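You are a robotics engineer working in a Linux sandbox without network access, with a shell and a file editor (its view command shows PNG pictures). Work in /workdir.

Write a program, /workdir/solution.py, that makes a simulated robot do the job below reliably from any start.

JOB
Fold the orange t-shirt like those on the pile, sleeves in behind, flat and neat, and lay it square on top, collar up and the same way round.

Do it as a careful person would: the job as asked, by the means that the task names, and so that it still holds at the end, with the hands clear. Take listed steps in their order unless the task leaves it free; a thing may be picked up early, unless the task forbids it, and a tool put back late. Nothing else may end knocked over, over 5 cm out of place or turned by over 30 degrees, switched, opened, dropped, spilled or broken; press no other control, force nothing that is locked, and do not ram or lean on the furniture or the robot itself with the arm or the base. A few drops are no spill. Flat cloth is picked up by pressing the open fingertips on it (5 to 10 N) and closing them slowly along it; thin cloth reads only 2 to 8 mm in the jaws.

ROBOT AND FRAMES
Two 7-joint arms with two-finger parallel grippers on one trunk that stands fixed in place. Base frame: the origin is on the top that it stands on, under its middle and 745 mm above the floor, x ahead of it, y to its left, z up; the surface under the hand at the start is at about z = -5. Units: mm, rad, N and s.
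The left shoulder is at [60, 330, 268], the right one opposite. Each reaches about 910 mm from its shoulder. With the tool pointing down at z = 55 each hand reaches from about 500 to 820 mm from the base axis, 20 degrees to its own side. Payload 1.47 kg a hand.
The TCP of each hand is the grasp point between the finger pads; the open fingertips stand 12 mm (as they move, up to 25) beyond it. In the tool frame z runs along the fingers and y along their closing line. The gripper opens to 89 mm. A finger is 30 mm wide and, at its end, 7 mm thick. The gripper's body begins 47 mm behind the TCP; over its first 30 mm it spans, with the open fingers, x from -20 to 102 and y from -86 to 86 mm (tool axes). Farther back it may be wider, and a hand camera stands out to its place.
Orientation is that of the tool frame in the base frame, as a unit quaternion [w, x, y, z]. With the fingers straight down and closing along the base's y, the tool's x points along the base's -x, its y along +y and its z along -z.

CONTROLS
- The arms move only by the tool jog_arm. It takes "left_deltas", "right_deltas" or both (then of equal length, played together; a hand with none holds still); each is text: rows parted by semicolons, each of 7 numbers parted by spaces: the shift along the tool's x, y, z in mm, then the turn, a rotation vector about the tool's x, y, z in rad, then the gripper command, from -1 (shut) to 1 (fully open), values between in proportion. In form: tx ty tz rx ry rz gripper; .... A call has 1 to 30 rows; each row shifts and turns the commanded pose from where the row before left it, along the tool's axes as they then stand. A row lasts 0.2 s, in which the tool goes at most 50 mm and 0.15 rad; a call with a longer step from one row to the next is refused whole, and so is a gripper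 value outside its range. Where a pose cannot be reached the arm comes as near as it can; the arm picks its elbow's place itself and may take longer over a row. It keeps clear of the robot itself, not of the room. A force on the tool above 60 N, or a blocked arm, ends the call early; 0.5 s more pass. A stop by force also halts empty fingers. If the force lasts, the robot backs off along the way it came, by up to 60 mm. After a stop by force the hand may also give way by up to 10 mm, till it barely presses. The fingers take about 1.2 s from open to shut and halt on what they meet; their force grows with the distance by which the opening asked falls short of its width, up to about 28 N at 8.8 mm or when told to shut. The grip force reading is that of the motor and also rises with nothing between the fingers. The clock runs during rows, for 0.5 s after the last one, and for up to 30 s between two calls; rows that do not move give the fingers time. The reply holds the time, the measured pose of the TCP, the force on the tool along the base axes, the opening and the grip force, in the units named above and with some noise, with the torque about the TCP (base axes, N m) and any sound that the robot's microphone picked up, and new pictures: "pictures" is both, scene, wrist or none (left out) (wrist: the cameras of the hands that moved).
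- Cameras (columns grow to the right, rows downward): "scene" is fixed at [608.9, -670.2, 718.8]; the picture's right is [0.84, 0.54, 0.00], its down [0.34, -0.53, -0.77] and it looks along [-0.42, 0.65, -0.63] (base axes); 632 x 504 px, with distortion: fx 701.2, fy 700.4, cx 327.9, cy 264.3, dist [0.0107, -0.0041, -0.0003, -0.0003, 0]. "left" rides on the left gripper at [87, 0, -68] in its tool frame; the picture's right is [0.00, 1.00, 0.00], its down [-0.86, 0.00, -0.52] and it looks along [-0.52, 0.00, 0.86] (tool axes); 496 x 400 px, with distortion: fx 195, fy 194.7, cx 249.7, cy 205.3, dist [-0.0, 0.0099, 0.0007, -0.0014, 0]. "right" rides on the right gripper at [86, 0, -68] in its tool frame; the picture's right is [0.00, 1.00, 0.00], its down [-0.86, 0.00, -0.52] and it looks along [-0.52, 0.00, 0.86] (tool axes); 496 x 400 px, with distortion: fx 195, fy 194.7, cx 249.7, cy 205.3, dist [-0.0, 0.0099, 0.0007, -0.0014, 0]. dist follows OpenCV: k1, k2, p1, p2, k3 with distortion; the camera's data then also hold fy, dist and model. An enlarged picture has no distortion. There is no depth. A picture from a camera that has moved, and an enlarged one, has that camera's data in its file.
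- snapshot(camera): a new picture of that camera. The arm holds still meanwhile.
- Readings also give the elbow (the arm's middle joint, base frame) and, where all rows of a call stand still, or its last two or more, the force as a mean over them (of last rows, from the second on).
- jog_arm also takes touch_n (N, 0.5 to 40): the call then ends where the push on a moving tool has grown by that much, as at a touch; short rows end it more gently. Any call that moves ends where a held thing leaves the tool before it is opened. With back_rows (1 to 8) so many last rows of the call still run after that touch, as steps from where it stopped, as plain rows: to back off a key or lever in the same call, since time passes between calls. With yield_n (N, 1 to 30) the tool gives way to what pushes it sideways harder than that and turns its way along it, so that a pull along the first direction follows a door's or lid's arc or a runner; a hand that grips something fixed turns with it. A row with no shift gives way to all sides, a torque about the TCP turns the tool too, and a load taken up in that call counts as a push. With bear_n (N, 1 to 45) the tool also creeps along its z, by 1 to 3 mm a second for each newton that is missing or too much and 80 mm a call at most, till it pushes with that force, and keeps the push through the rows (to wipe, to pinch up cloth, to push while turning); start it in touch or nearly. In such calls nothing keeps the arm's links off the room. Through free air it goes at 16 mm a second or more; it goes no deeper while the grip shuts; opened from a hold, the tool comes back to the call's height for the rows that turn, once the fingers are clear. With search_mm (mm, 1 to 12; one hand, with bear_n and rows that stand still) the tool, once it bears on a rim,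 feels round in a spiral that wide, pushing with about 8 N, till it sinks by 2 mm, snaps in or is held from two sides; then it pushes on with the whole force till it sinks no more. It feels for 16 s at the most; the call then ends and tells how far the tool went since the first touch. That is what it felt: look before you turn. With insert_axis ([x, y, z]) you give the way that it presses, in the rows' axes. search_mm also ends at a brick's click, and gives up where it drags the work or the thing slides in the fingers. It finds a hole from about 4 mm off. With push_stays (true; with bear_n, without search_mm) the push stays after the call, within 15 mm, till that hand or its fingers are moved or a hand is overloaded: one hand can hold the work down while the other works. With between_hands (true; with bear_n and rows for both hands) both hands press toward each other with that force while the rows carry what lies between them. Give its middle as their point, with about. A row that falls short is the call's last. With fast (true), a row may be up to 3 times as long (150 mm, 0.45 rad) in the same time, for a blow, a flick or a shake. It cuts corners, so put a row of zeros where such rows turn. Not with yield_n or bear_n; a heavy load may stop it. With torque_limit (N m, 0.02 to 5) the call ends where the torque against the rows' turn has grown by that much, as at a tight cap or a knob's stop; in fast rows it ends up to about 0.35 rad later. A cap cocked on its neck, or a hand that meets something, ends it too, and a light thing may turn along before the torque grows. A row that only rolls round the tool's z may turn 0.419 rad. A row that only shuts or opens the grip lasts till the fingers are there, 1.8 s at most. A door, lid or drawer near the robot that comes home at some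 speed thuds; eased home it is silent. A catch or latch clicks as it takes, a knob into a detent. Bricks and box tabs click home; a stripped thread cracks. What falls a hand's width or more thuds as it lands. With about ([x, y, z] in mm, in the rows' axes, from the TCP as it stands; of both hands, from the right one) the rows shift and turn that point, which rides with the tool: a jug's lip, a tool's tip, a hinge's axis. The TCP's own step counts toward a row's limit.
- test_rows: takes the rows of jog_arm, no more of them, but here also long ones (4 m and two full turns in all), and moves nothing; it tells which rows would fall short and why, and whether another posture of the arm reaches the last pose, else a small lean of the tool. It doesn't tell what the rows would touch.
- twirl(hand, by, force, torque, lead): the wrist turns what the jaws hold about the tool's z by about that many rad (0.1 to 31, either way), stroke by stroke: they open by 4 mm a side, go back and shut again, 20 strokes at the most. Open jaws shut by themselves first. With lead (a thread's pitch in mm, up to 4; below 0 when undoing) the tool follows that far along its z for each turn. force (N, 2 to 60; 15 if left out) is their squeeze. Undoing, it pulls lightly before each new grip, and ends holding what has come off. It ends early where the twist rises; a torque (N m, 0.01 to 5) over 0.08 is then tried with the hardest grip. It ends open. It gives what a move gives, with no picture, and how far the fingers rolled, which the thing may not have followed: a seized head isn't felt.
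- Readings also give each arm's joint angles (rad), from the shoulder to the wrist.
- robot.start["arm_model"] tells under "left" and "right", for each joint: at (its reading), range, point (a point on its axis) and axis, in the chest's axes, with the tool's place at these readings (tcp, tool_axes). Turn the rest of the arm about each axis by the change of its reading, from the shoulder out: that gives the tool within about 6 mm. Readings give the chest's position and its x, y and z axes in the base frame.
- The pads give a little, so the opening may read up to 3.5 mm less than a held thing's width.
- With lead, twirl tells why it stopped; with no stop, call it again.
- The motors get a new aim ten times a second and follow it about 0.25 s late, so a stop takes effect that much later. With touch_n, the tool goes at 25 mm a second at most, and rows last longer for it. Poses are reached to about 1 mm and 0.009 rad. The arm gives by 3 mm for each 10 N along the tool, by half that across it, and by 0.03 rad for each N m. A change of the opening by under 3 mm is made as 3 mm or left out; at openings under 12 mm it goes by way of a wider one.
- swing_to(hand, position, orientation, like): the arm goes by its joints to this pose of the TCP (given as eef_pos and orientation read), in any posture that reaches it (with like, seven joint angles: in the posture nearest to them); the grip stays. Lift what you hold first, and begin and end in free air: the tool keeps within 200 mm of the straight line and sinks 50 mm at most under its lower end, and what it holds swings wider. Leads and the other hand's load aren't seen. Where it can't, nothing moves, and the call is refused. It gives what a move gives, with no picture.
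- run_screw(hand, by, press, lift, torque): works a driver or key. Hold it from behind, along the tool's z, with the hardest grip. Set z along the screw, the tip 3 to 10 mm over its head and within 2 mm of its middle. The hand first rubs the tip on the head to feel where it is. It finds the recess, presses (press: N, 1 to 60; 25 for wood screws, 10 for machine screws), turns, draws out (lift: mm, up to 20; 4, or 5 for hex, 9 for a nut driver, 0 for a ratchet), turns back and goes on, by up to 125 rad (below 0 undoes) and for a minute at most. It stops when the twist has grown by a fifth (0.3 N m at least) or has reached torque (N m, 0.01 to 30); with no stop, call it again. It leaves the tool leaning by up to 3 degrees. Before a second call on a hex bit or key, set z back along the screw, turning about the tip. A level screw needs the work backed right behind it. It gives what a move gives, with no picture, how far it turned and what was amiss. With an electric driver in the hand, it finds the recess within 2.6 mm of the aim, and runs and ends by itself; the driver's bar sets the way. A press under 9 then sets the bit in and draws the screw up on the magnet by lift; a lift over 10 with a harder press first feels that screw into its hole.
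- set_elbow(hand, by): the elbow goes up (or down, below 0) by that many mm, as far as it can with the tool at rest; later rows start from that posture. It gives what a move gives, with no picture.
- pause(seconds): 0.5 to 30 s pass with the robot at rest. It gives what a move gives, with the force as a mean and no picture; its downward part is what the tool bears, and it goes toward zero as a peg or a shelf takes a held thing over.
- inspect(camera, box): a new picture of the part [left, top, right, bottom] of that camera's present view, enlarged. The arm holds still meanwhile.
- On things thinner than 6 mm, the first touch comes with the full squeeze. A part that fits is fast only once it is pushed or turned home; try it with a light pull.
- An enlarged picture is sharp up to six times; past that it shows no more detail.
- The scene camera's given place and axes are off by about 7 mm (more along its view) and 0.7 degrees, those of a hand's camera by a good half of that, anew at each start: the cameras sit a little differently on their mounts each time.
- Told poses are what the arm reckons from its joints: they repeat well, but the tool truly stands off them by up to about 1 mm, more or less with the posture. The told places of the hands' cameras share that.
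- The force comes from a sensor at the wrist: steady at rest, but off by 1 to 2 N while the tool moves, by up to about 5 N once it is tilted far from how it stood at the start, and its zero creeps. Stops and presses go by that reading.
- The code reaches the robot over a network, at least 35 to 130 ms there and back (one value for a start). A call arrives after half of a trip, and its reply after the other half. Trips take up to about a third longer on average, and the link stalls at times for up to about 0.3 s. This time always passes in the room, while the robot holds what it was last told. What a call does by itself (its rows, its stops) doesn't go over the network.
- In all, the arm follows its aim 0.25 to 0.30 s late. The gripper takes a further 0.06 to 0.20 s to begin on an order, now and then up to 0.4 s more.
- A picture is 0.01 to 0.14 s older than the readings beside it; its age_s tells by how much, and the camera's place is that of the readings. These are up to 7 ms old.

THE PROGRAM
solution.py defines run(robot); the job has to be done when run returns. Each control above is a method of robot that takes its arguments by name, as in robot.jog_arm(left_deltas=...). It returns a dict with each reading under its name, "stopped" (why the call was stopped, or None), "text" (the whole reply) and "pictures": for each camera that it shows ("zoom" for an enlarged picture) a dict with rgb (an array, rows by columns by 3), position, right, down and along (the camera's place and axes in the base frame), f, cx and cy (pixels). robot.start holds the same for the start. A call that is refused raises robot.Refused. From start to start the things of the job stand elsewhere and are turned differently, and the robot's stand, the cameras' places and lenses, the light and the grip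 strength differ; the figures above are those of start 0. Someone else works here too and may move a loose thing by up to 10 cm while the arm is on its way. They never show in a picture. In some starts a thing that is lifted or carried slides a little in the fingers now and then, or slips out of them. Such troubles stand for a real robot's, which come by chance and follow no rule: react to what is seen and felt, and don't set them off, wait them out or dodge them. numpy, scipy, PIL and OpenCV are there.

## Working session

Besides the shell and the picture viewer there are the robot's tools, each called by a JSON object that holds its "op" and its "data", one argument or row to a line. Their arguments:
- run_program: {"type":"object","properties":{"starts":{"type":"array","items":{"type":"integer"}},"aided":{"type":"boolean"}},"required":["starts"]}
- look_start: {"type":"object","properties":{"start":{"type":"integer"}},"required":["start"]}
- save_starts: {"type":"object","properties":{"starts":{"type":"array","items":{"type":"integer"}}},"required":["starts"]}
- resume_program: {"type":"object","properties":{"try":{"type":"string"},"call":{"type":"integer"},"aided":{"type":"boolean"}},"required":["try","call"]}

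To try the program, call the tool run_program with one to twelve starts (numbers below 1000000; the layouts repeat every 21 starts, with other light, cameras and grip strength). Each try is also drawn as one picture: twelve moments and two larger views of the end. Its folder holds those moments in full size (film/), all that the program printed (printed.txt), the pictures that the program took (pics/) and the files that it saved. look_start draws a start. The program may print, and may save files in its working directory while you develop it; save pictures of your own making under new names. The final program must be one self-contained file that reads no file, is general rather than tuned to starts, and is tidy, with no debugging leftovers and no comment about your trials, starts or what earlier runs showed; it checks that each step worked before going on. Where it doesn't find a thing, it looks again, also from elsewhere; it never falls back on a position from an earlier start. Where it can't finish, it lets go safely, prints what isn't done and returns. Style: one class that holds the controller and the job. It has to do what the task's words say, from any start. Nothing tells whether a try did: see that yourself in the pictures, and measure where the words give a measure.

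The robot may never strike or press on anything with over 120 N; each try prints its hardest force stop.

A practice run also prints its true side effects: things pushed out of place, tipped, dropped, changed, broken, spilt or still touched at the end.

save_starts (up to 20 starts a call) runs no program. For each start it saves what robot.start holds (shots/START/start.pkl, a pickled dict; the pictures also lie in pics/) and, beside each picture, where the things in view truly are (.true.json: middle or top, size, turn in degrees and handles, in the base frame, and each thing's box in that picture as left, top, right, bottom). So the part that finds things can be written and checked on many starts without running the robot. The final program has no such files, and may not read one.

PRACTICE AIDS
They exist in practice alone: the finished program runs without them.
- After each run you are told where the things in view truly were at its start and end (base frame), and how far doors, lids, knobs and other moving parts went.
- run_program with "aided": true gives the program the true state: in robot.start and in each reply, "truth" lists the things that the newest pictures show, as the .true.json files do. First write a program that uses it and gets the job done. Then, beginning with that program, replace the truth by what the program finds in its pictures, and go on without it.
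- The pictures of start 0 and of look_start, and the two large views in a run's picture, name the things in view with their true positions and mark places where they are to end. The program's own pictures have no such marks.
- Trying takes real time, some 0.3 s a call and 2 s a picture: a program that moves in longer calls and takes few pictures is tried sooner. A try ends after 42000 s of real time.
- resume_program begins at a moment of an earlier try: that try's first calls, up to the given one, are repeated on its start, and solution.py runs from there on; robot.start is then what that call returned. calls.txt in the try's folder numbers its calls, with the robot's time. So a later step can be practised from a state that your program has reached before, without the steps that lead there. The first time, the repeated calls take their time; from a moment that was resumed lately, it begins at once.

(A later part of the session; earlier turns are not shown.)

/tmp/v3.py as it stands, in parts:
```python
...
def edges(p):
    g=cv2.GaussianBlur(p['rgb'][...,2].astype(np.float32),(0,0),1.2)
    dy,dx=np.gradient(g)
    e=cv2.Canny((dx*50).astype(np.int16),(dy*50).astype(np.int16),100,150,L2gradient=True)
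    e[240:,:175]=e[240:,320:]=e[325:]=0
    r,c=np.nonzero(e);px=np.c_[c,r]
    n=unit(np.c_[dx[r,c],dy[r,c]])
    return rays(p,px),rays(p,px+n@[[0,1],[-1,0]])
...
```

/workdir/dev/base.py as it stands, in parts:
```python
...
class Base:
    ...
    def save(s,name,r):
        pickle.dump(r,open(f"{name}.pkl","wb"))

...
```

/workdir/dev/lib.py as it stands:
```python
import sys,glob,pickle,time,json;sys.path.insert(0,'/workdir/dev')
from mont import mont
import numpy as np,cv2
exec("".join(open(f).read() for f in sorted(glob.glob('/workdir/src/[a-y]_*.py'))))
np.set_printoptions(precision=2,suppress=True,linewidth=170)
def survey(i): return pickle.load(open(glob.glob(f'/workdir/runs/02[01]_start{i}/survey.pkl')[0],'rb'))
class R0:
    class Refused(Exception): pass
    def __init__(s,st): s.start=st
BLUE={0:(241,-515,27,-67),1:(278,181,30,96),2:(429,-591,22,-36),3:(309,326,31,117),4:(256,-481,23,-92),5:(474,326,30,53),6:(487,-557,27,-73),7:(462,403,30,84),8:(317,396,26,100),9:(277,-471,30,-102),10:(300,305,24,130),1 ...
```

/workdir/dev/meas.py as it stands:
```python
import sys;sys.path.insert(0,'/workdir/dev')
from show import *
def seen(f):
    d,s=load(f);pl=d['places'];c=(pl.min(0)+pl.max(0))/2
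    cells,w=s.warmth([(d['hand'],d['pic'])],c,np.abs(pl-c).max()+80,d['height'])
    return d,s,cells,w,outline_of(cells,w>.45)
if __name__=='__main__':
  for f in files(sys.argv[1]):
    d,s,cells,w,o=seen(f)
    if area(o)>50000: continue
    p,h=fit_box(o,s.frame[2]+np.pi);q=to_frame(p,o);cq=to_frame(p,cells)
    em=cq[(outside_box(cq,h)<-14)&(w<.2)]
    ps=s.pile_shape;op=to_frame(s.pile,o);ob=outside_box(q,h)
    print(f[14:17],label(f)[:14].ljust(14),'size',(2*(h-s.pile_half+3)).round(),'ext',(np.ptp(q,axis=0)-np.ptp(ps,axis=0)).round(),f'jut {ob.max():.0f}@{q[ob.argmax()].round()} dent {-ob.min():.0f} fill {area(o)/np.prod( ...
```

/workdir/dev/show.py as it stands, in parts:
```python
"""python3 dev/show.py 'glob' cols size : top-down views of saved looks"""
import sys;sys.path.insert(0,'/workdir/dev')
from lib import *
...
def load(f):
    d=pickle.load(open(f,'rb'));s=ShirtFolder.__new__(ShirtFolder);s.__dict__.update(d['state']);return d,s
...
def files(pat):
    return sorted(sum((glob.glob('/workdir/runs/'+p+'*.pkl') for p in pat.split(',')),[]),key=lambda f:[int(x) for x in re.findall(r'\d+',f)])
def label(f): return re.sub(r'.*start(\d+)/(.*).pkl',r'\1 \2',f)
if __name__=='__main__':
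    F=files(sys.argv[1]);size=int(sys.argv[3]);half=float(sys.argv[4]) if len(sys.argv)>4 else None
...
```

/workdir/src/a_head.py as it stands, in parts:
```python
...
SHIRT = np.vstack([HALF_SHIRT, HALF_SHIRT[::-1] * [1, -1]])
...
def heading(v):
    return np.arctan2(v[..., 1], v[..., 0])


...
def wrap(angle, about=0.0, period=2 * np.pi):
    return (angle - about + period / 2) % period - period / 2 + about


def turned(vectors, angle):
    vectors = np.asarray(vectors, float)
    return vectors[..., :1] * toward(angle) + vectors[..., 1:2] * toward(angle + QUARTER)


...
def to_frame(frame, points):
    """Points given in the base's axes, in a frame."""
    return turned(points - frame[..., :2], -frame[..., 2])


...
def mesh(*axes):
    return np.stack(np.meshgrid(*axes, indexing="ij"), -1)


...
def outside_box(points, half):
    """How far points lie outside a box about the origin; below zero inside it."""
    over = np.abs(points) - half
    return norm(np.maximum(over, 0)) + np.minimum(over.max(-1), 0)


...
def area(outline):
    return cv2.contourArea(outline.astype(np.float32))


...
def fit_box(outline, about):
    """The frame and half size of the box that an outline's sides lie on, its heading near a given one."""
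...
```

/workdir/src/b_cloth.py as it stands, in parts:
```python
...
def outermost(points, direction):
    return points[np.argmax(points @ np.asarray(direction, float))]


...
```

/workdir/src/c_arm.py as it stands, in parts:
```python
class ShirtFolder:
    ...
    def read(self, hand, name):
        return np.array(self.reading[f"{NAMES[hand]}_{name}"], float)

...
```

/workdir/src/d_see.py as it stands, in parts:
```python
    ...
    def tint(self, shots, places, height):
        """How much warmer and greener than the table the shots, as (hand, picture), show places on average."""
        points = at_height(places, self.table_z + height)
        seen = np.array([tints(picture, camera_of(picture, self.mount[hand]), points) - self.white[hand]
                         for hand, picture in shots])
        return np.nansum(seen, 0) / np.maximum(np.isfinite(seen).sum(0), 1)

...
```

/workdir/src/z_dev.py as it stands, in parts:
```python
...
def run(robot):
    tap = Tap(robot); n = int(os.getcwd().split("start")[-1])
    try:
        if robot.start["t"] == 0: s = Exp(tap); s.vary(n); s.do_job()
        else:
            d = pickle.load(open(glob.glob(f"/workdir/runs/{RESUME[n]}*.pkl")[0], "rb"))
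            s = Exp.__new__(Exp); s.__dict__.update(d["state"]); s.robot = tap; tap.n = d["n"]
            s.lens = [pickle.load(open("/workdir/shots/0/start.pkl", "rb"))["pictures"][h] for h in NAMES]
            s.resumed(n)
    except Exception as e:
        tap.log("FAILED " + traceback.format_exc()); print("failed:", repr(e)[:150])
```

```bash
cd /workdir && cat runs/079_start42015/pics/001_left.json; cat > dev/walls.py <<'E'
import sys;sys.path.insert(0,'/workdir/dev')
from show import *
def shots_of(run):
    out=[]
    for f in sorted(glob.glob(run+'/pics/*_left.png')+glob.glob(run+'/pics/*_right.png'))[:10]:
        j=json.load(open(f[:-3]+'json'));j=j.get('camera',j) if isinstance(j.get('camera'),dict) else j
        p={k:(np.array(v) if isinstance(v,list) else v) for k,v in j.items()};p['rgb']=cv2.imread(f)[...,::-1].copy();out.append((int('right' in f.split('/')[-1]),p))
    return out
if __name__=='__main__':
  rows=[]
  for f in files('06[0-9]*/01_,07[0-9]*/01_,08*/01_'):
    d,s=load(f);run=f.rsplit('/',1)[0];n=int(run.split('start')[1]);sh=shots_of(run)
    if len(sh)<10: continue
    r=[]
    for side,edge in enumerate(s.edges):
        span=np.linspace(-s.edges[side-1,2],s.edges[side-3,2],40)
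        t=s.tint(sh,turned(mesh(edge[2]+np.arange(40,140,10),span),heading(edge)),0);seen=(t!=0).any(-1)
        r.append((wrap(heading(edge),.4),f"{heading(edge):4.1f}: g{np.mean(t[...,1]-t[...,0]/2>.07):.2f} w{np.mean(t[...,0]>.2):.2f} s{seen.mean():.2f} med({np.median(t[seen][:,0]):5.2f},{np.median(t[seen][:,1]):5.2f})"))
    rows.append((n%21,run[14:],' | '.join(x[1] for x in sorted(r))))
  for r in sorted(rows): print(r[0],r[1].replace('_start',' ').ljust(10),r[2])
E
python3 dev/walls.py 2>&1 | awk '!s[$3]++' > /tmp/walls.txt; wc -l /tmp/walls.txt; grep -E "^(15|2|6|18|16|10|20) " /tmp/walls.txt
```

```text
{"position": [388.1, -61.8, 536.9], "right": [-0.5889, 0.8062, -0.0566], "down": [0.6676, 0.5247, 0.5282], "along": [0.4555, 0.2732, -0.8473], "f": 195.0, "cx": 249.7, "cy": 205.3, "fy": 194.7, "dist": [-0.0, 0.0099, 0.0007, -0.0014, 0], "model": "radial", "age_s": 0.022}76 /tmp/walls.txt
2 063 170    -2.4: g0.12 w0.77 s0.96 med( 0.48,-0.04) | -0.9: g1.00 w0.00 s1.00 med(-0.15, 0.09) |  0.7: g1.00 w0.00 s1.00 med(-0.13, 0.09) |  2.3: g0.00 w0.12 s0.45 med( 0.07, 0.01)
2 068 191    -2.4: g0.11 w0.86 s1.00 med( 0.59,-0.05) | -0.8: g1.00 w0.00 s1.00 med(-0.05, 0.19) |  0.7: g0.99 w0.00 s1.00 med(-0.07, 0.19) |  2.3: g0.01 w0.15 s0.61 med( 0.04, 0.01)
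2 069 212    -2.4: g0.12 w0.66 s0.83 med( 0.51,-0.08) | -0.9: g1.00 w0.00 s1.00 med(-0.08, 0.17) |  0.7: g0.94 w0.00 s0.94 med(-0.08, 0.16) |  2.3: g0.00 w0.00 s0.08 med(-0.06,-0.01)
2 077 233    -2.4: g0.12 w0.82 s1.00 med( 0.35,-0.05) | -0.8: g0.98 w0.00 s0.98 med(-0.12, 0.10) |  0.7: g1.00 w0.00 s1.00 med(-0.13, 0.10) |  2.3: g0.02 w0.12 s0.60 med( 0.01, 0.01)
2 078 21002  -2.4: g0.12 w0.71 s0.89 med( 0.48,-0.10) | -0.8: g1.00 w0.00 s1.00 med(-0.11, 0.10) |  0.7: g1.00 w0.00 s1.00 med(-0.11, 0.10) |  2.3: g0.00 w0.03 s0.28 med( 0.03, 0.02)
2 078 21023  -2.4: g0.15 w0.48 s0.94 med( 0.21,-0.03) | -0.8: g1.00 w0.00 s1.00 med(-0.10, 0.10) |  0.7: g0.98 w0.00 s0.98 med(-0.11, 0.11) |  2.3: g0.00 w0.00 s0.45 med(-0.01,-0.01)
2 079 42002  -2.4: g0.15 w0.77 s1.00 med( 0.38,-0.09) | -0.9: g0.98 w0.00 s0.98 med(-0.06, 0.14) |  0.7: g0.94 w0.00 s0.94 med(-0.05, 0.15) |  2.3: g0.01 w0.15 s0.76 med( 0.09,-0.02)
6 068 195    -2.4: g0.13 w0.75 s1.00 med( 0.36,-0.02) | -0.9: g0.92 w0.00 s0.92 med(-0.17, 0.13) |  0.7: g0.97 w0.00 s0.97 med(-0.17, 0.12) |  2.3: g0.05 w0.12 s0.69 med(-0.02, 0.00)
6 069 216    -2.4: g0.12 w0.83 s1.00 med( 0.51,-0.04) | -0.9: g0.94 w0.00 s0.94 med(-0.09, 0.16) |  0.7: g0.98 w0.00 s0.98 med(-0.09, 0.16) |  2.3: g0.01 w0.13 s0.69 med( 0.01,-0.00)
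6 077 237    -2.4: g0.12 w0.57 s0.78 med( 0.41,-0.16) | -0.9: g1.00 w0.00 s1.00 med(-0.04, 0.14) |  0.7: g0.97 w0.00 s0.97 med(-0.05, 0.15) |  2.3: g0.00 w0.00 s0.00 med(  nan,  nan)
6 078 21006  -2.4: g0.15 w0.53 s0.85 med( 0.29,-0.09) | -0.9: g0.99 w0.00 s0.99 med(-0.09, 0.18) |  0.7: g0.92 w0.00 s0.92 med(-0.10, 0.18) |  2.3: g0.00 w0.00 s0.20 med( 0.02, 0.00)
10 063 178    -1.4: g0.04 w0.35 s1.00 med( 0.10,-0.01) |  0.2: g0.24 w0.72 s1.00 med( 0.49,-0.14) |  1.8: g0.60 w0.00 s0.60 med(-0.07, 0.14) | -2.9: g0.71 w0.00 s0.76 med(-0.08, 0.14)
10 068 199    -1.4: g0.17 w0.23 s1.00 med(-0.03, 0.01) |  0.2: g0.28 w0.72 s1.00 med( 0.71,-0.02) |  1.8: g0.31 w0.00 s0.31 med(-0.10, 0.19) | -2.9: g0.59 w0.00 s0.60 med(-0.10, 0.15)
10 077 241    -1.4: g0.00 w0.29 s0.97 med( 0.07, 0.00) |  0.2: g0.25 w0.72 s1.00 med( 0.46,-0.07) |  1.8: g0.25 w0.00 s0.25 med(-0.11, 0.10) | -2.9: g0.35 w0.00 s0.48 med(-0.12, 0.11)
10 079 42010  -1.4: g0.06 w0.30 s1.00 med( 0.06, 0.01) |  0.2: g0.25 w0.72 s1.00 med( 0.43,-0.15) |  1.8: g0.50 w0.00 s0.50 med(-0.17, 0.09) | -2.9: g0.49 w0.00 s0.66 med(-0.15, 0.05)
15 063 183    -2.4: g0.08 w0.84 s0.99 med( 0.60,-0.01) | -0.8: g0.99 w0.00 s0.99 med(-0.12, 0.17) |  0.8: g1.00 w0.00 s1.00 med(-0.11, 0.17) |  2.3: g0.02 w0.12 s0.44 med( 0.06, 0.00)
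15 069 225    -2.4: g0.12 w0.58 s0.82 med( 0.31,-0.08) | -0.8: g1.00 w0.00 s1.00 med(-0.07, 0.11) |  0.8: g0.92 w0.00 s1.00 med(-0.08, 0.11) |  2.3: g0.00 w0.00 s0.33 med(-0.00,-0.02)
15 077 246    -2.4: g0.07 w0.85 s1.00 med( 0.51,-0.11) | -0.8: g1.00 w0.00 s1.00 med(-0.07, 0.13) |  0.8: g1.00 w0.00 s1.00 med(-0.09, 0.15) |  2.3: g0.04 w0.11 s0.45 med( 0.05, 0.03)
15 079 42015  -2.4: g0.07 w0.84 s0.98 med( 0.53,-0.15) | -0.8: g1.00 w0.00 s1.00 med(-0.11, 0.14) |  0.8: g1.00 w0.00 s1.00 med(-0.10, 0.13) |  2.3: g0.20 w0.00 s0.69 med(-0.05, 0.01)
16 063 184    -1.6: g0.93 w0.00 s0.93 med(-0.10, 0.13) | -0.0: g1.00 w0.00 s1.00 med(-0.11, 0.13) |  1.5: g0.01 w0.27 s0.76 med( 0.09,-0.00) |  3.1: g0.10 w0.73 s0.91 med( 0.50,-0.17)
16 068 205    -1.6: g1.00 w0.00 s1.00 med(-0.06, 0.14) | -0.0: g0.93 w0.00 s0.93 med(-0.06, 0.14) |  1.5: g0.00 w0.21 s0.43 med( 0.20, 0.04) |  3.1: g0.07 w0.61 s0.78 med( 0.50,-0.14)
16 069 226    -1.6: g0.98 w0.00 s0.98 med(-0.08, 0.10) | -0.0: g0.96 w0.00 s0.96 med(-0.07, 0.10) |  1.5: g0.00 w0.13 s0.67 med( 0.08, 0.00) |  3.1: g0.07 w0.60 s0.76 med( 0.39,-0.15)
16 077 247    -1.6: g0.96 w0.00 s0.96 med(-0.08, 0.09) | -0.0: g1.00 w0.00 s1.00 med(-0.09, 0.09) |  1.5: g0.01 w0.24 s0.77 med( 0.06, 0.00) |  3.1: g0.10 w0.56 s0.87 med( 0.28,-0.15)
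16 079 42016  -1.6: g0.93 w0.00 s0.93 med(-0.11, 0.15) | -0.0: g0.99 w0.00 s0.99 med(-0.12, 0.15) |  1.5: g0.00 w0.17 s0.80 med( 0.06,-0.02) |  3.1: g0.07 w0.65 s0.81 med( 0.55,-0.02)
18 063 186    -1.7: g0.67 w0.00 s0.82 med(-0.14, 0.12) | -0.2: g0.97 w0.00 s0.97 med(-0.18, 0.12) |  1.4: g0.12 w0.36 s1.00 med( 0.05, 0.00) |  3.0: g0.11 w0.71 s0.90 med( 0.59,-0.07)
18 068 207    -1.7: g0.80 w0.00 s0.80 med(-0.09, 0.16) | -0.2: g0.96 w0.00 s0.96 med(-0.09, 0.15) |  1.4: g0.03 w0.35 s1.00 med( 0.08,-0.01) |  3.0: g0.12 w0.70 s0.89 med( 0.63,-0.09)
18 069 228    -1.7: g0.81 w0.00 s0.81 med(-0.13, 0.15) | -0.2: g0.91 w0.00 s0.92 med(-0.14, 0.15) |  1.4: g0.07 w0.30 s1.00 med( 0.00,-0.01) |  3.0: g0.15 w0.66 s0.92 med( 0.54,-0.03)
18 077 249    -1.7: g0.69 w0.00 s0.82 med(-0.09, 0.11) | -0.2: g0.96 w0.00 s0.96 med(-0.11, 0.11) |  1.4: g0.11 w0.20 s1.00 med(-0.05,-0.01) |  3.0: g0.13 w0.60 s0.93 med( 0.31,-0.12)
18 078 21018  -1.7: g0.63 w0.00 s0.83 med(-0.06, 0.09) | -0.2: g0.95 w0.00 s0.96 med(-0.09, 0.10) |  1.4: g0.03 w0.40 s1.00 med( 0.06,-0.03) |  3.0: g0.03 w0.68 s0.90 med( 0.44,-0.21)
20 079 20     -1.6: g0.01 w0.20 s0.73 med( 0.04,-0.00) | -0.0: g0.21 w0.76 s0.98 med( 0.57,-0.11) |  1.5: g0.71 w0.00 s0.86 med(-0.10, 0.14) |  3.1: g0.78 w0.00 s0.78 med(-0.11, 0.14)
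```

```bash
cd /workdir && cat > /tmp/w2.py <<'E'
import sys;sys.path.insert(0,'/workdir/dev')
from walls import *
import warnings;warnings.simplefilter('ignore')
R=[];done=set()
for f in files('0[4-9][0-9]*/01_')[::-1]:
    run=f.rsplit('/',1)[0];n=int(run.split('start')[1])
    if n in done: continue
    try: d,s=load(f);sh=shots_of(run);assert len(sh)==10 and len(s.edges)==4 and s.white.shape==(2,2)
    except Exception: continue
    done.add(n)
    for side,edge in enumerate(s.edges):
        span=np.linspace(-s.edges[side-1,2],s.edges[side-3,2],40)
        t=s.tint(sh,turned(mesh(edge[2]+np.arange(40,140,10),span),heading(edge)),0);seen=(t!=0).any(-1);g=(t[...,1]-t[...,0]/2)[seen]
        R.append((np.median(g),np.mean(g>.07),seen.mean(),np.mean(t[seen][:,0]>.2),n,n%21,heading(edge),edge[2]))
R=np.array(R);print(len(done));np.save('/tmp/R.npy',R)
print(R[np.isnan(R[:,0])]);R=R[~np.isnan(R[:,0])];R=R[np.argsort(R[:,0])];print(R[(R[:,0]>.015)&(R[:,0]<.125)]);print(R[(R[:,2]<.3)])
E
python3 /tmp/w2.py
```

```text
84
[[   nan    nan   0.      nan 237.     6.     2.29 319.54]]
[[    0.02     0.07     0.69     0.18   195.       6.       2.28   325.8 ]
 [    0.02     0.11     1.       0.2    249.      18.       1.41   886.1 ]
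 [    0.02     0.12     0.57     0.17   245.      14.      -2.12   426.73]
 [    0.02     0.28     0.69     0.   42015.      15.       2.34   270.78]
 [    0.03     0.       0.08     0.     212.       2.       2.29   283.93]
 [    0.03     0.17     1.       0.23   199.      10.      -1.36   827.93]
 [    0.05     0.06     0.93     0.     215.       5.      -2.44   250.77]
 [    0.05     0.       0.95     0.   21005.       5.      -2.44   254.28]
 [    0.09     0.55     0.79     0.     171.       3.       3.06   265.88]
 [    0.11     0.62     0.74     0.     150.       3.       3.06   266.62]
 [    0.11     0.75     0.66     0.   42010.      10.      -2.93   204.46]
 [    0.12     0.91     0.78     0.     232.       1.       3.08   213.86]
 [    0.12     0.61     0.77     0.     234.       3.       3.06   267.  ]
 [    0.12     1.       0.32     0.   21012.      12.       1.53   543.65]
 [    0.12     0.92     0.44     0.   21012.      12.       3.1    247.08]
 [    0.12     0.64     0.7      0.     213.       3.       3.06   271.84]
 [    0.12     0.76     0.83     0.   21018.      18.      -1.74   467.64]]
[[   -0.02     0.       0.01     0.     153.       6.       2.28   314.51]
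 [   -0.01     0.       0.2      0.   21006.       6.       2.29   321.6 ]
 [    0.01     0.       0.28     0.09 21002.       2.       2.3    360.88]
 [    0.03     0.       0.08     0.     212.       2.       2.29   283.93]
 [    0.16     1.       0.25     0.     241.      10.       1.78   530.06]
 [    0.16     1.       0.17     0.     201.      12.       1.53   542.43]
 [    0.17     1.       0.18     0.   21019.      19.       1.46   617.24]]
```

```bash
cd /workdir && cat > /tmp/w3.py <<'E'
import sys;sys.path.insert(0,'/workdir/dev')
from walls import *
import warnings;warnings.simplefilter('ignore')
R=np.load('/tmp/R.npy');S={};done=set();SH=[]
for f in files('0[4-9][0-9]*/01_')[::-1]:
    run=f.rsplit('/',1)[0];n=int(run.split('start')[1])
    if n in done or n not in R[:,4]: continue
    d,s=load(f);sh=shots_of(run);done.add(n);SH.append((n,s,sh))
for n,s,sh in sorted(SH,key=lambda x:x[0]%21):
    r=R[(R[:,4]==n)&(R[:,0]>.07)]
    print(n%21,n,sh[0][1]['position'].round(),sh[1][1]['position'].round(),r[:,2],r[:,6])
E
python3 /tmp/w3.py
```

```text
0 21000 [414. -11. 380.] [ 312. -487.  349.] [1.   0.99] [ 0.17 -1.4 ]
0 189 [297. -75. 417.] [ 303. -508.  358.] [0.99 0.99] [ 0.17 -1.4 ]
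0 147 [367. -90. 345.] [ 264. -505.  428.] [0.86 1.  ] [ 0.17 -1.4 ]
1 42001 [373. -48. 302.] [ 297. -522.  397.] [0.56 0.63] [1.51 3.08]
1 232 [303. -36. 399.] [ 327. -489.  333.] [0.87 0.78] [1.51 3.08]
1 211 [301. -56. 368.] [ 327. -478.  360.] [0.87 0.76] [1.51 3.08]
1 190 [301. -54. 381.] [ 309. -503.  356.] [0.88 0.78] [1.51 3.08]
1 169 [232. -27. 432.] [ 303. -508.  418.] [0.89 0.78] [1.51 3.08]
1 148 [301. -50. 398.] [ 258. -430.  422.] [0.88 0.76] [1.51 3.08]
2 42002 [302. -42. 374.] [ 279. -404.  394.] [0.94 0.98] [ 0.72 -0.85]
2 21023 [368. -85. 319.] [ 282. -404.  383.] [0.98 1.  ] [ 0.72 -0.85]
2 21002 [375. -24. 334.] [ 307. -505.  344.] [1. 1.] [ 0.73 -0.84]
2 233 [304. -31. 404.] [ 315. -486.  391.] [1.   0.98] [ 0.72 -0.85]
2 212 [367. -91. 320.] [ 276. -499.  423.] [0.94 1.  ] [ 0.72 -0.85]
2 191 [301. -51. 381.] [ 336. -481.  373.] [1. 1.] [ 0.72 -0.85]
2 170 [376.  -8. 395.] [ 281. -525.  389.] [1. 1.] [ 0.72 -0.85]
3 42003 [332. 196. 377.] [ 348. -160.  369.] [0.88 0.75] [1.49 3.06]
3 234 [338. 186. 356.] [ 264. -174.  414.] [0.89 0.77] [1.49 3.06]
3 213 [267. 168. 416.] [ 274. -152.  416.] [0.87 0.7 ] [1.49 3.06]
3 192 [321. 219. 336.] [ 350. -152.  356.] [0.87 0.76] [1.49 3.06]
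3 171 [329. 204. 324.] [ 321. -220.  367.] [0.89 0.79] [1.49 3.06]
3 150 [347. 160. 343.] [ 326. -208.  383.] [0.9  0.74] [1.49 3.06]
4 42004 [408.  22. 334.] [ 279. -337.  388.] [0.96 1.  ] [-1.64 -0.07]
4 151 [302.  47. 404.] [ 364. -439.  374.] [0.85 1.  ] [-1.64 -0.07]
5 21005 [382. 327. 366.] [ 462. -329.  366.] [0.91 0.93] [0.7  2.27]
5 236 [308. 242. 406.] [ 578. -329.  284.] [0.78 0.92] [0.69 2.26]
5 215 [370. 366. 392.] [ 463. -330.  392.] [0.97 0.97] [0.7  2.27]
5 194 [363. 375. 394.] [ 463. -330.  395.] [0.98 0.88] [0.7  2.27]
5 173 [306. 244. 368.] [ 346. -329.  368.] [0.75 0.86] [0.69 2.26]
5 152 [314. 232. 366.] [ 462. -329.  366.] [0.72 0.81] [0.69 2.26]
6 21006 [369. -76. 332.] [ 310. -445.  374.] [0.92 0.99] [ 0.72 -0.85]
6 237 [404. -34. 341.] [ 322. -518.  386.] [0.97 1.  ] [ 0.72 -0.85]
6 216 [303. -36. 380.] [ 309. -503.  370.] [0.98 0.94] [ 0.71 -0.86]
6 195 [302. -45. 389.] [ 339. -451.  364.] [0.97 0.92] [ 0.71 -0.86]
6 153 [368. -84. 368.] [ 317. -497.  375.] [0.92 1.  ] [ 0.71 -0.86]
7 21007 [260. 181. 423.] [ 378. -154.  336.] [0.86 0.77] [1.4  2.97]
7 217 [300. 254. 369.] [292. -96. 410.] [0.87 0.84] [1.4  2.97]
7 154 [329. 203. 347.] [ 277. -146.  394.] [0.8  0.82] [1.4  2.97]
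8 42008 [263. 177. 401.] [ 359. -124.  323.] [0.79 0.78] [1.38 2.96]
8 197 [260. 183. 416.] [ 285. -124.  389.] [0.79 0.88] [1.39 2.96]
8 176 [305. 247. 382.] [ 358. -126.  343.] [0.89 0.76] [1.39 2.96]
9 42009 [422.  89. 355.] [ 389. -413.  357.] [0.85 1.  ] [-1.62 -0.05]
9 21009 [302.  46. 375.] [ 311. -367.  375.] [0.91 1.  ] [-1.62 -0.05]
9 156 [374.  44. 301.] [ 416. -385.  344.] [0.81 1.  ] [-1.62 -0.05]
10 42010 [374. -30. 390.] [ 306. -361.  358.] [0.5  0.66] [ 1.78 -2.93]
10 241 [430.  12. 373.] [ 394. -437.  395.] [0.25 0.48] [ 1.78 -2.94]
10 199 [373. -41. 295.] [ 303. -391.  395.] [0.31 0.6 ] [ 1.78 -2.94]
10 178 [375. -32. 358.] [ 334. -416.  366.] [0.6  0.76] [ 1.78 -2.93]
10 157 [376.   4. 355.] [ 302. -509.  386.] [0.63 0.84] [ 1.78 -2.93]
11 42011 [342. 481. 401.] [409.  28. 332.] [1.   0.46] [1.39 2.96]
12 21012 [372. -62. 328.] [ 264. -524.  430.] [0.32 0.44] [1.53 3.1 ]
12 243 [303. -39. 386.] [ 299. -436.  414.] [0.89 0.75] [1.53 3.1 ]
12 222 [376. -10. 410.] [ 331. -485.  332.] [0.78 0.81] [1.53 3.1 ]
12 201 [369. -80. 347.] [ 286. -435.  374.] [0.17 0.47] [1.53 3.1 ]
12 180 [374. -36. 325.] [ 248. -415.  416.] [0.68 0.65] [1.53 3.1 ]
12 159 [298. -66. 383.] [ 344. -474.  372.] [0.89 0.77] [1.53 3.1 ]
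13 21013 [324. 213. 394.] [ 282. -131.  420.] [0.92 0.75] [1.5  3.07]
14 42014 [276. 331. 391.] [438. -26. 340.] [1.   0.89] [1.02 2.59]
14 245 [346. 472. 338.] [302. -46. 347.] [1.   0.95] [1.02 2.59]
14 224 [280. 283. 425.] [373. -53. 320.] [1.   0.89] [1.02 2.59]
14 203 [281. 282. 388.] [301. -51. 406.] [0.92 0.96] [1.03 2.6 ]
14 182 [317. 383. 360.] [375. -26. 382.] [1.   0.91] [1.02 2.59]
14 161 [359. 428. 333.] [303. -31. 349.] [1.   0.97] [1.02 2.59]
15 42015 [376. -14. 374.] [ 285. -522.  394.] [1. 1.] [ 0.77 -0.8 ]
15 246 [298. -72. 387.] [ 290. -550.  433.] [1. 1.] [ 0.77 -0.8 ]
15 225 [407. -29. 346.] [ 235. -492.  432.] [1. 1.] [ 0.77 -0.8 ]
15 183 [298. -69. 382.] [ 318. -496.  328.] [1.   0.99] [ 0.77 -0.8 ]
16 42016 [374. -37. 297.] [ 306. -528.  427.] [0.93 0.99] [-1.6  -0.03]
16 247 [297. -77. 381.] [ 285. -522.  384.] [0.96 1.  ] [-1.6  -0.03]
16 226 [372. -60. 325.] [ 334. -483.  365.] [0.98 0.96] [-1.6  -0.03]
16 205 [369. -77. 351.] [ 312. -501.  374.] [1.   0.93] [-1.6  -0.03]
16 184 [299. -61. 347.] [ 259. -407.  409.] [0.93 1.  ] [-1.6  -0.03]
17 21017 [376.  10. 394.] [ 326. -315.  375.] [0.98 0.99] [ 0.19 -1.38]
18 21018 [292. 535. 406.] [300.  58. 364.] [0.83 0.96] [-1.74 -0.16]
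18 249 [300. 470. 420.] [302.  40. 370.] [0.82 0.96] [-1.73 -0.16]
18 228 [311. 487. 344.] [376.  18. 325.] [0.81 0.92] [-1.74 -0.17]
18 207 [348. 489. 347.] [375.  26. 389.] [0.8  0.96] [-1.74 -0.17]
18 186 [289. 520. 409.] [301.  50. 374.] [0.82 0.97] [-1.74 -0.16]
18 165 [357. 459. 333.] [374.  32. 386.] [0.8  0.94] [-1.74 -0.17]
19 21019 [370. -70. 298.] [ 227. -463.  366.] [0.18 0.46] [1.46 3.04]
19 250 [376.  -8. 323.] [ 358. -465.  414.] [0.88 0.75] [1.46 3.03]
19 229 [375. -18. 352.] [ 315. -500.  372.] [0.8  0.72] [1.46 3.03]
19 187 [302. -40. 364.] [ 226. -422.  341.] [0.88 0.76] [1.46 3.03]
20 20 [301. -54. 347.] [ 326. -490.  336.] [0.86 0.78] [1.55 3.12]
```

```bash
cd /workdir && python3 -c "
import pickle;d=pickle.load(open('shots/0/start.pkl','rb'));print(d['arm_model']['left']['range'])"; grep -hE "LIES|PACKET|HOLD|TROUBLE|LOOK" runs/079_start42014/log.txt | cut -c1-200; python3 dev/show.py '079_start42014/0[3-9],079_start42014/1[0-3]' 4 450
```

```text
[[-3.05433, 3.05433], [-2.02458, 2.05949], [-3.05433, 3.05433], [-0.05236, 3.15905], [-3.05433, 3.05433], [-1.65806, 3.10669], [-3.05433, 3.05433]]
#17 [68s t=None] LOOK 01_see_pile z=-7.3 None
#17 [234s t=None] HOLD room=27 cost=0 1:[363.0, 263.0] yaw=1.3 tilt=0.38,0.38 j3=0.0
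#23 [271s t=None] LOOK 02_see_pile z=-7.3 None
#27 [371s t=None] LOOK 03_spread z=-7.3 None
#27 [425s t=None] HOLD room=23 cost=0 1:[61.0, 146.0] yaw=-0.6 tilt=0.00,0.00 j3=0.0
#39 [984s t=None] LOOK 04_trail_out z=-7.3 None
#39 [985s t=None] HOLD room=4 cost=24 0:[99.0, 92.0] yaw=0.4 tilt=0.14,0.14 j3=-0.6 1:[497.0, 225.0] yaw=3.2 tilt=0.04,0.04 j3=0.3
#50 [1521s t=None] LOOK 05_free_hem z=-7.3 None
#50 [1541s t=None] HOLD room=16 cost=6 1:[94.0, -58.0] yaw=0.0 tilt=0.04,0.40 j3=-0.0 0:[374.0, -28.0] yaw=0.1 tilt=0.04,0.52 j3=0.0
#64 [2088s t=None] LOOK 06_turn_over z=-7.3 None
#64 [2088s t=None] LIES 0 True miss=29 sur=7 up=False [398.69 343.65   4.44]
#64 [2091s t=None] HOLD room=12 cost=13 0:[532.0, 256.0] yaw=1.3 tilt=0.09,0.57 j3=0.2 1:[438.0, -38.0] yaw=1.3 tilt=0.04,0.57 j3=-0.3
#74 [2256s t=None] LOOK 07_fold z=-7.3 None
#74 [2256s t=None] LIES 1 True miss=16 sur=15 up=False [389.57 348.37   4.51]
#74 [2257s t=None] HOLD room=2 cost=26 0:[235.0, 360.0] yaw=1.4 tilt=0.03,0.56 j3=0.5 1:[87.0, 86.0] yaw=1.4 tilt=0.04,0.57 j3=-0.4
#86 [2493s t=None] LOOK 08_fold z=-7.3 None
#88 [2495s t=None] LOOK 09_fold z=-7.3 None
#88 [2495s t=None] LIES 2 True miss=13 sur=32 up=False [393.48 347.6    4.51]
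#88 [2495s t=None] HOLD room=35 cost=0 1:[438.0, 13.0] yaw=1.4 tilt=0.00,0.55 j3=0.0
#97 [2675s t=None] LOOK 10_fold z=-7.3 None
#97 [2675s t=None] LIES 3 False miss=27 sur=129 up=False [368.1  238.71   4.51]
#97 [2675s t=None] LIES 2 True miss=14 sur=10 up=False [401.19 344.64   4.43]
#97 [2676s t=None] HOLD room=3 cost=34 0:[351.0, -67.0] yaw=-0.3 tilt=0.24,0.45 j3=0.2 1:[226.0, -50.0] yaw=2.9 tilt=0.19,0.35 j3=-0.3
#108 [2919s t=None] LOOK 11_fold z=-7.3 None
#108 [2920s t=None] LIES 3 True miss=21 sur=9 up=True [397.67 360.23   4.52]
#108 [2920s t=None] PACKET [-10. 223.] -1.51 over [5. 7.] jut 7 lack 13 edges [-31. 245.   2. 195.]
#110 [2924s t=None] LOOK 12_see_pile z=-7.3 None
#110 [2927s t=None] HOLD room=22 cost=2 1:[312.0, 297.0] yaw=1.4 tilt=0.40,0.34 j3=0.2 0:[453.0, 274.0] yaw=-1.7 tilt=0.42,0.41 j3=-0.2
#124 [3435s t=None] LOOK 13_see_packet z=-7.3 None
#124 [3435s t=None] HOLD room=31 cost=0 0:[341.0, 447.0] yaw=-0.2 tilt=0.00,0.00 j3=0.0
#132 [3709s t=None] LOOK 14_see_packet z=-7.3 None
#132 [3709s t=None] PACKET [-3. -1.] 0.03 over [7. 9.] jut 10 lack 18 edges [ 4.  2. -3. -8.]
#132 [3709s t=None] HOLD room=24 cost=2 0:[459.0, 634.0] yaw=-1.8 tilt=0.29,0.29 j3=0.0
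#138 [3754s t=None] LOOK 15_slide_pile z=-7.3 None
```

View /workdir/dev/m.png

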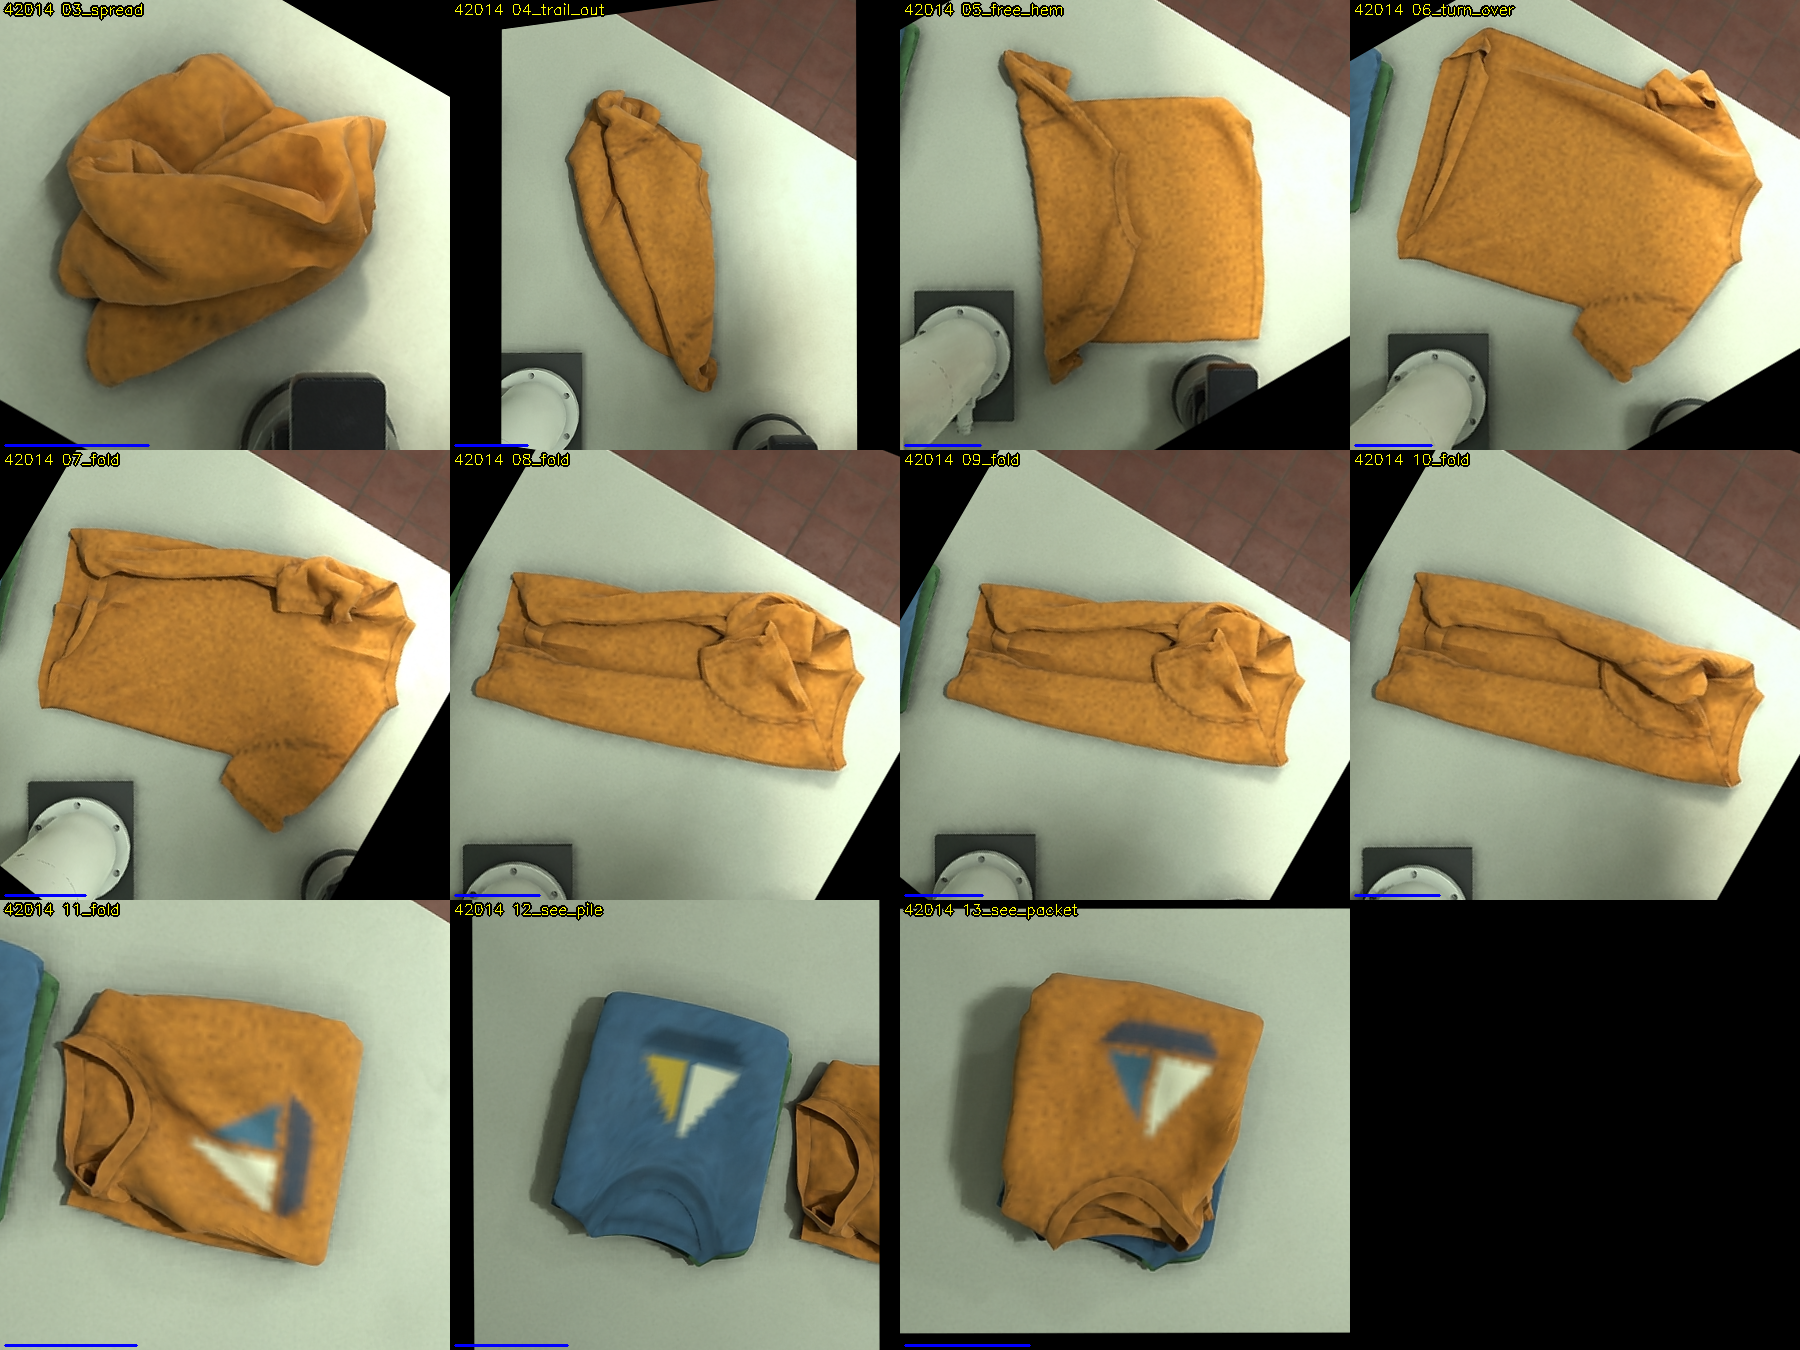

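```bash
cd /workdir && cat > dev/neck.py <<'E'
import sys;sys.path.insert(0,'/workdir/dev')
from meas import *
import warnings;warnings.simplefilter('ignore')
rows=[]
for run in sorted(sum((glob.glob('/workdir/runs/'+p) for p in sys.argv[1].split(',')),[])):
    log=open(run+'/log.txt').read()
    if 'PACKET' not in log: continue
    pre=log.split('PACKET')[0]
    m=list(re.finditer(r'LOOK (\d+_turn_over).*\n.*LIES 0 True miss=(\d+) sur=(-?\d+) up=False \[([^\]]*)\]',pre))
    if not m: continue
    m=m[-1];d,s,c,w,o=seen(run+'/'+m[1]+'.pkl');fr=np.array(m[4].split(),float);q=to_frame(fr,o)
    sl=[outermost(q,(.3,sd))[1] for sd in (1,-1)];wid=[np.ptp(q[np.abs(q[:,0]-a)<5,1]) for a in (30,130,220)];A=area(o)/area(SHIRT)
    last=re.findall(r'LOOK (\d+_fold)',pre)[-1];d,s,c,w,o=seen(run+'/'+last+'.pkl')
    p,h=fit_box(o,s.frame[2]+np.pi);cq=to_frame(p,c);em=cq[(outside_box(cq,h)<-10)&(w<.2)];e=np.percentile(em,[2,98],axis=0).mean(0)
    neck=[to_frame(p,np.array(t['neck'][:2],float))[1] for t in d['truth'] or [] if t['name'].startswith('orange')]
    rows.append((int(m[2]),f"{run[14:].replace('_start',' '):10} miss {m[2]:>2} sur {m[3]:>2} area {A:.2f} sleeves {np.round(sl)} widths {np.round(wid)} emblem {e[1]:4.0f} neck {np.round(neck)} folds {len(re.findall('HOLD',pre[m.end():]))}"))
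for r in sorted(rows): print(r[1])
E
python3 dev/neck.py '06[3-9]*,07*'
```

```text
069 225    miss  7 sur 10 area 0.99 sleeves [ 247. -230.] widths [316. 319. 323.] emblem   -4 neck [1.] folds 3
069 229    miss  7 sur 10 area 0.99 sleeves [ 250. -244.] widths [322. 321. 322.] emblem   17 neck [-13.] folds 3
077 237    miss  7 sur  5 area 0.94 sleeves [ 204. -194.] widths [314. 314. 316.] emblem    9 neck [-3.] folds 3
077 232    miss  8 sur  8 area 0.97 sleeves [ 243. -216.] widths [318. 314. 318.] emblem   24 neck [2.] folds 3
078 21002  miss  8 sur 10 area 0.97 sleeves [ 248. -191.] widths [311. 313. 318.] emblem    2 neck [-12.] folds 3
079 42002  miss  8 sur 12 area 0.97 sleeves [ 246. -195.] widths [313. 313. 315.] emblem    0 neck [] folds 3
069 216    miss  9 sur  7 area 0.96 sleeves [ 241. -197.] widths [313. 314. 317.] emblem    7 neck [3.] folds 3
077 245    miss  9 sur  9 area 0.97 sleeves [ 190. -237.] widths [314. 314. 319.] emblem  -20 neck [10.] folds 3
079 42003  miss  9 sur  3 area 0.91 sleeves [ 191. -196.] widths [312. 314. 314.] emblem    0 neck [] folds 3
069 211    miss 10 sur 12 area 0.95 sleeves [ 215. -202.] widths [309. 310. 311.] emblem    4 neck [-0.] folds 4
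077 233    miss 10 sur  8 area 0.98 sleeves [ 239. -197.] widths [317. 324. 325.] emblem    4 neck [5.] folds 3
077 247    miss 10 sur 11 area 0.95 sleeves [ 223. -227.] widths [310. 312. 316.] emblem    9 neck [17.] folds 3
069 217    miss 11 sur  8 area 0.94 sleeves [ 217. -201.] widths [309. 309. 312.] emblem   13 neck [4.] folds 3
078 21018  miss 11 sur 12 area 1.00 sleeves [ 244. -238.] widths [310. 314. 319.] emblem    0 neck [-7.] folds 3
079 42010  miss 11 sur 10 area 0.95 sleeves [ 240. -190.] widths [310. 308. 311.] emblem   20 neck [] folds 3
078 21009  miss 13 sur  8 area 0.92 sleeves [ 184. -194.] widths [317. 310. 309.] emblem  -15 neck [-1.] folds 3
079 42008  miss 13 sur  5 area 0.94 sleeves [ 203. -199.] widths [304. 311. 318.] emblem    6 neck [] folds 3
079 42009  miss 13 sur  7 area 0.92 sleeves [ 191. -207.] widths [312. 315. 316.] emblem  -15 neck [] folds 3
079 42004  miss 14 sur  5 area 0.96 sleeves [ 212. -232.] widths [315. 315. 316.] emblem  -17 neck [] folds 3
069 212    miss 15 sur 10 area 0.95 sleeves [ 246. -194.] widths [310. 310. 314.] emblem    5 neck [-2.] folds 3
069 224    miss 15 sur 12 area 0.92 sleeves [ 181. -203.] widths [308. 305. 307.] emblem   17 neck [16.] folds 4
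078 21005  miss 15 sur  9 area 0.94 sleeves [ 218. -196.] widths [303. 307. 314.] emblem   11 neck [12.] folds 4
078 21007  miss 15 sur  7 area 0.95 sleeves [ 217. -232.] widths [303. 306. 311.] emblem   -8 neck [18.] folds 3
078 21019  miss 15 sur  7 area 0.93 sleeves [ 238. -197.] widths [298. 306. 305.] emblem    0 neck [-2.] folds 4
079 42001  miss 15 sur  7 area 0.96 sleeves [ 245. -216.] widths [300. 306. 316.] emblem    1 neck [] folds 3
078 21006  miss 16 sur 13 area 0.94 sleeves [ 223. -202.] widths [309. 306. 305.] emblem   26 neck [11.] folds 4
077 246    miss 17 sur  7 area 0.91 sleeves [ 204. -183.] widths [307. 307. 305.] emblem   12 neck [8.] folds 4
078 21012  miss 17 sur  9 area 0.94 sleeves [ 242. -206.] widths [297. 305. 314.] emblem   19 neck [4.] folds 3
078 21023  miss 17 sur  6 area 0.90 sleeves [ 191. -198.] widths [310. 309. 310.] emblem    4 neck [-17.] folds 3
069 213    miss 18 sur 14 area 0.91 sleeves [ 173. -214.] widths [309. 314. 320.] emblem    3 neck [-2.] folds 4
069 215    miss 18 sur 12 area 0.95 sleeves [ 217. -203.] widths [302. 309. 317.] emblem  -20 neck [10.] folds 3
078 21013  miss 18 sur 11 area 0.92 sleeves [ 194. -194.] widths [302. 301. 308.] emblem   11 neck [15.] folds 3
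069 222    miss 19 sur  8 area 0.93 sleeves [ 197. -211.] widths [304. 305. 313.] emblem    7 neck [-0.] folds 3
077 236    miss 20 sur 12 area 0.96 sleeves [ 225. -200.] widths [298. 302. 314.] emblem   30 neck [-4.] folds 3
078 21017  miss 21 sur 13 area 0.92 sleeves [ 232. -226.] widths [299. 304. 304.] emblem   11 neck [4.] folds 3
079 42016  miss 24 sur  9 area 0.91 sleeves [ 193. -225.] widths [286. 300. 305.] emblem   -0 neck [] folds 3
078 21000  miss 25 sur 16 area 0.89 sleeves [ 158. -219.] widths [307. 300. 296.] emblem   -8 neck [-24.] folds 4
069 226    miss 26 sur 12 area 0.92 sleeves [ 224. -191.] widths [306. 300. 303.] emblem   31 neck [11.] folds 3
079 20     miss 26 sur  4 area 0.90 sleeves [ 198. -190.] widths [297. 304. 312.] emblem    8 neck [] folds 3
079 42011  miss 26 sur 12 area 0.89 sleeves [ 198. -221.] widths [298. 293. 286.] emblem  -22 neck [] folds 3
077 241    miss 29 sur 18 area 0.90 sleeves [ 237. -202.] widths [291. 300. 307.] emblem   26 neck [8.] folds 3
079 42014  miss 29 sur  7 area 0.92 sleeves [ 159. -238.] widths [310. 309. 298.] emblem   29 neck [] folds 4
069 228    miss 30 sur  9 area 0.90 sleeves [ 176. -196.] widths [312. 300. 298.] emblem    1 neck [10.] folds 3
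077 234    miss 30 sur 17 area 0.89 sleeves [ 186. -210.] widths [310. 292. 294.] emblem   -6 neck [-0.] folds 4
```

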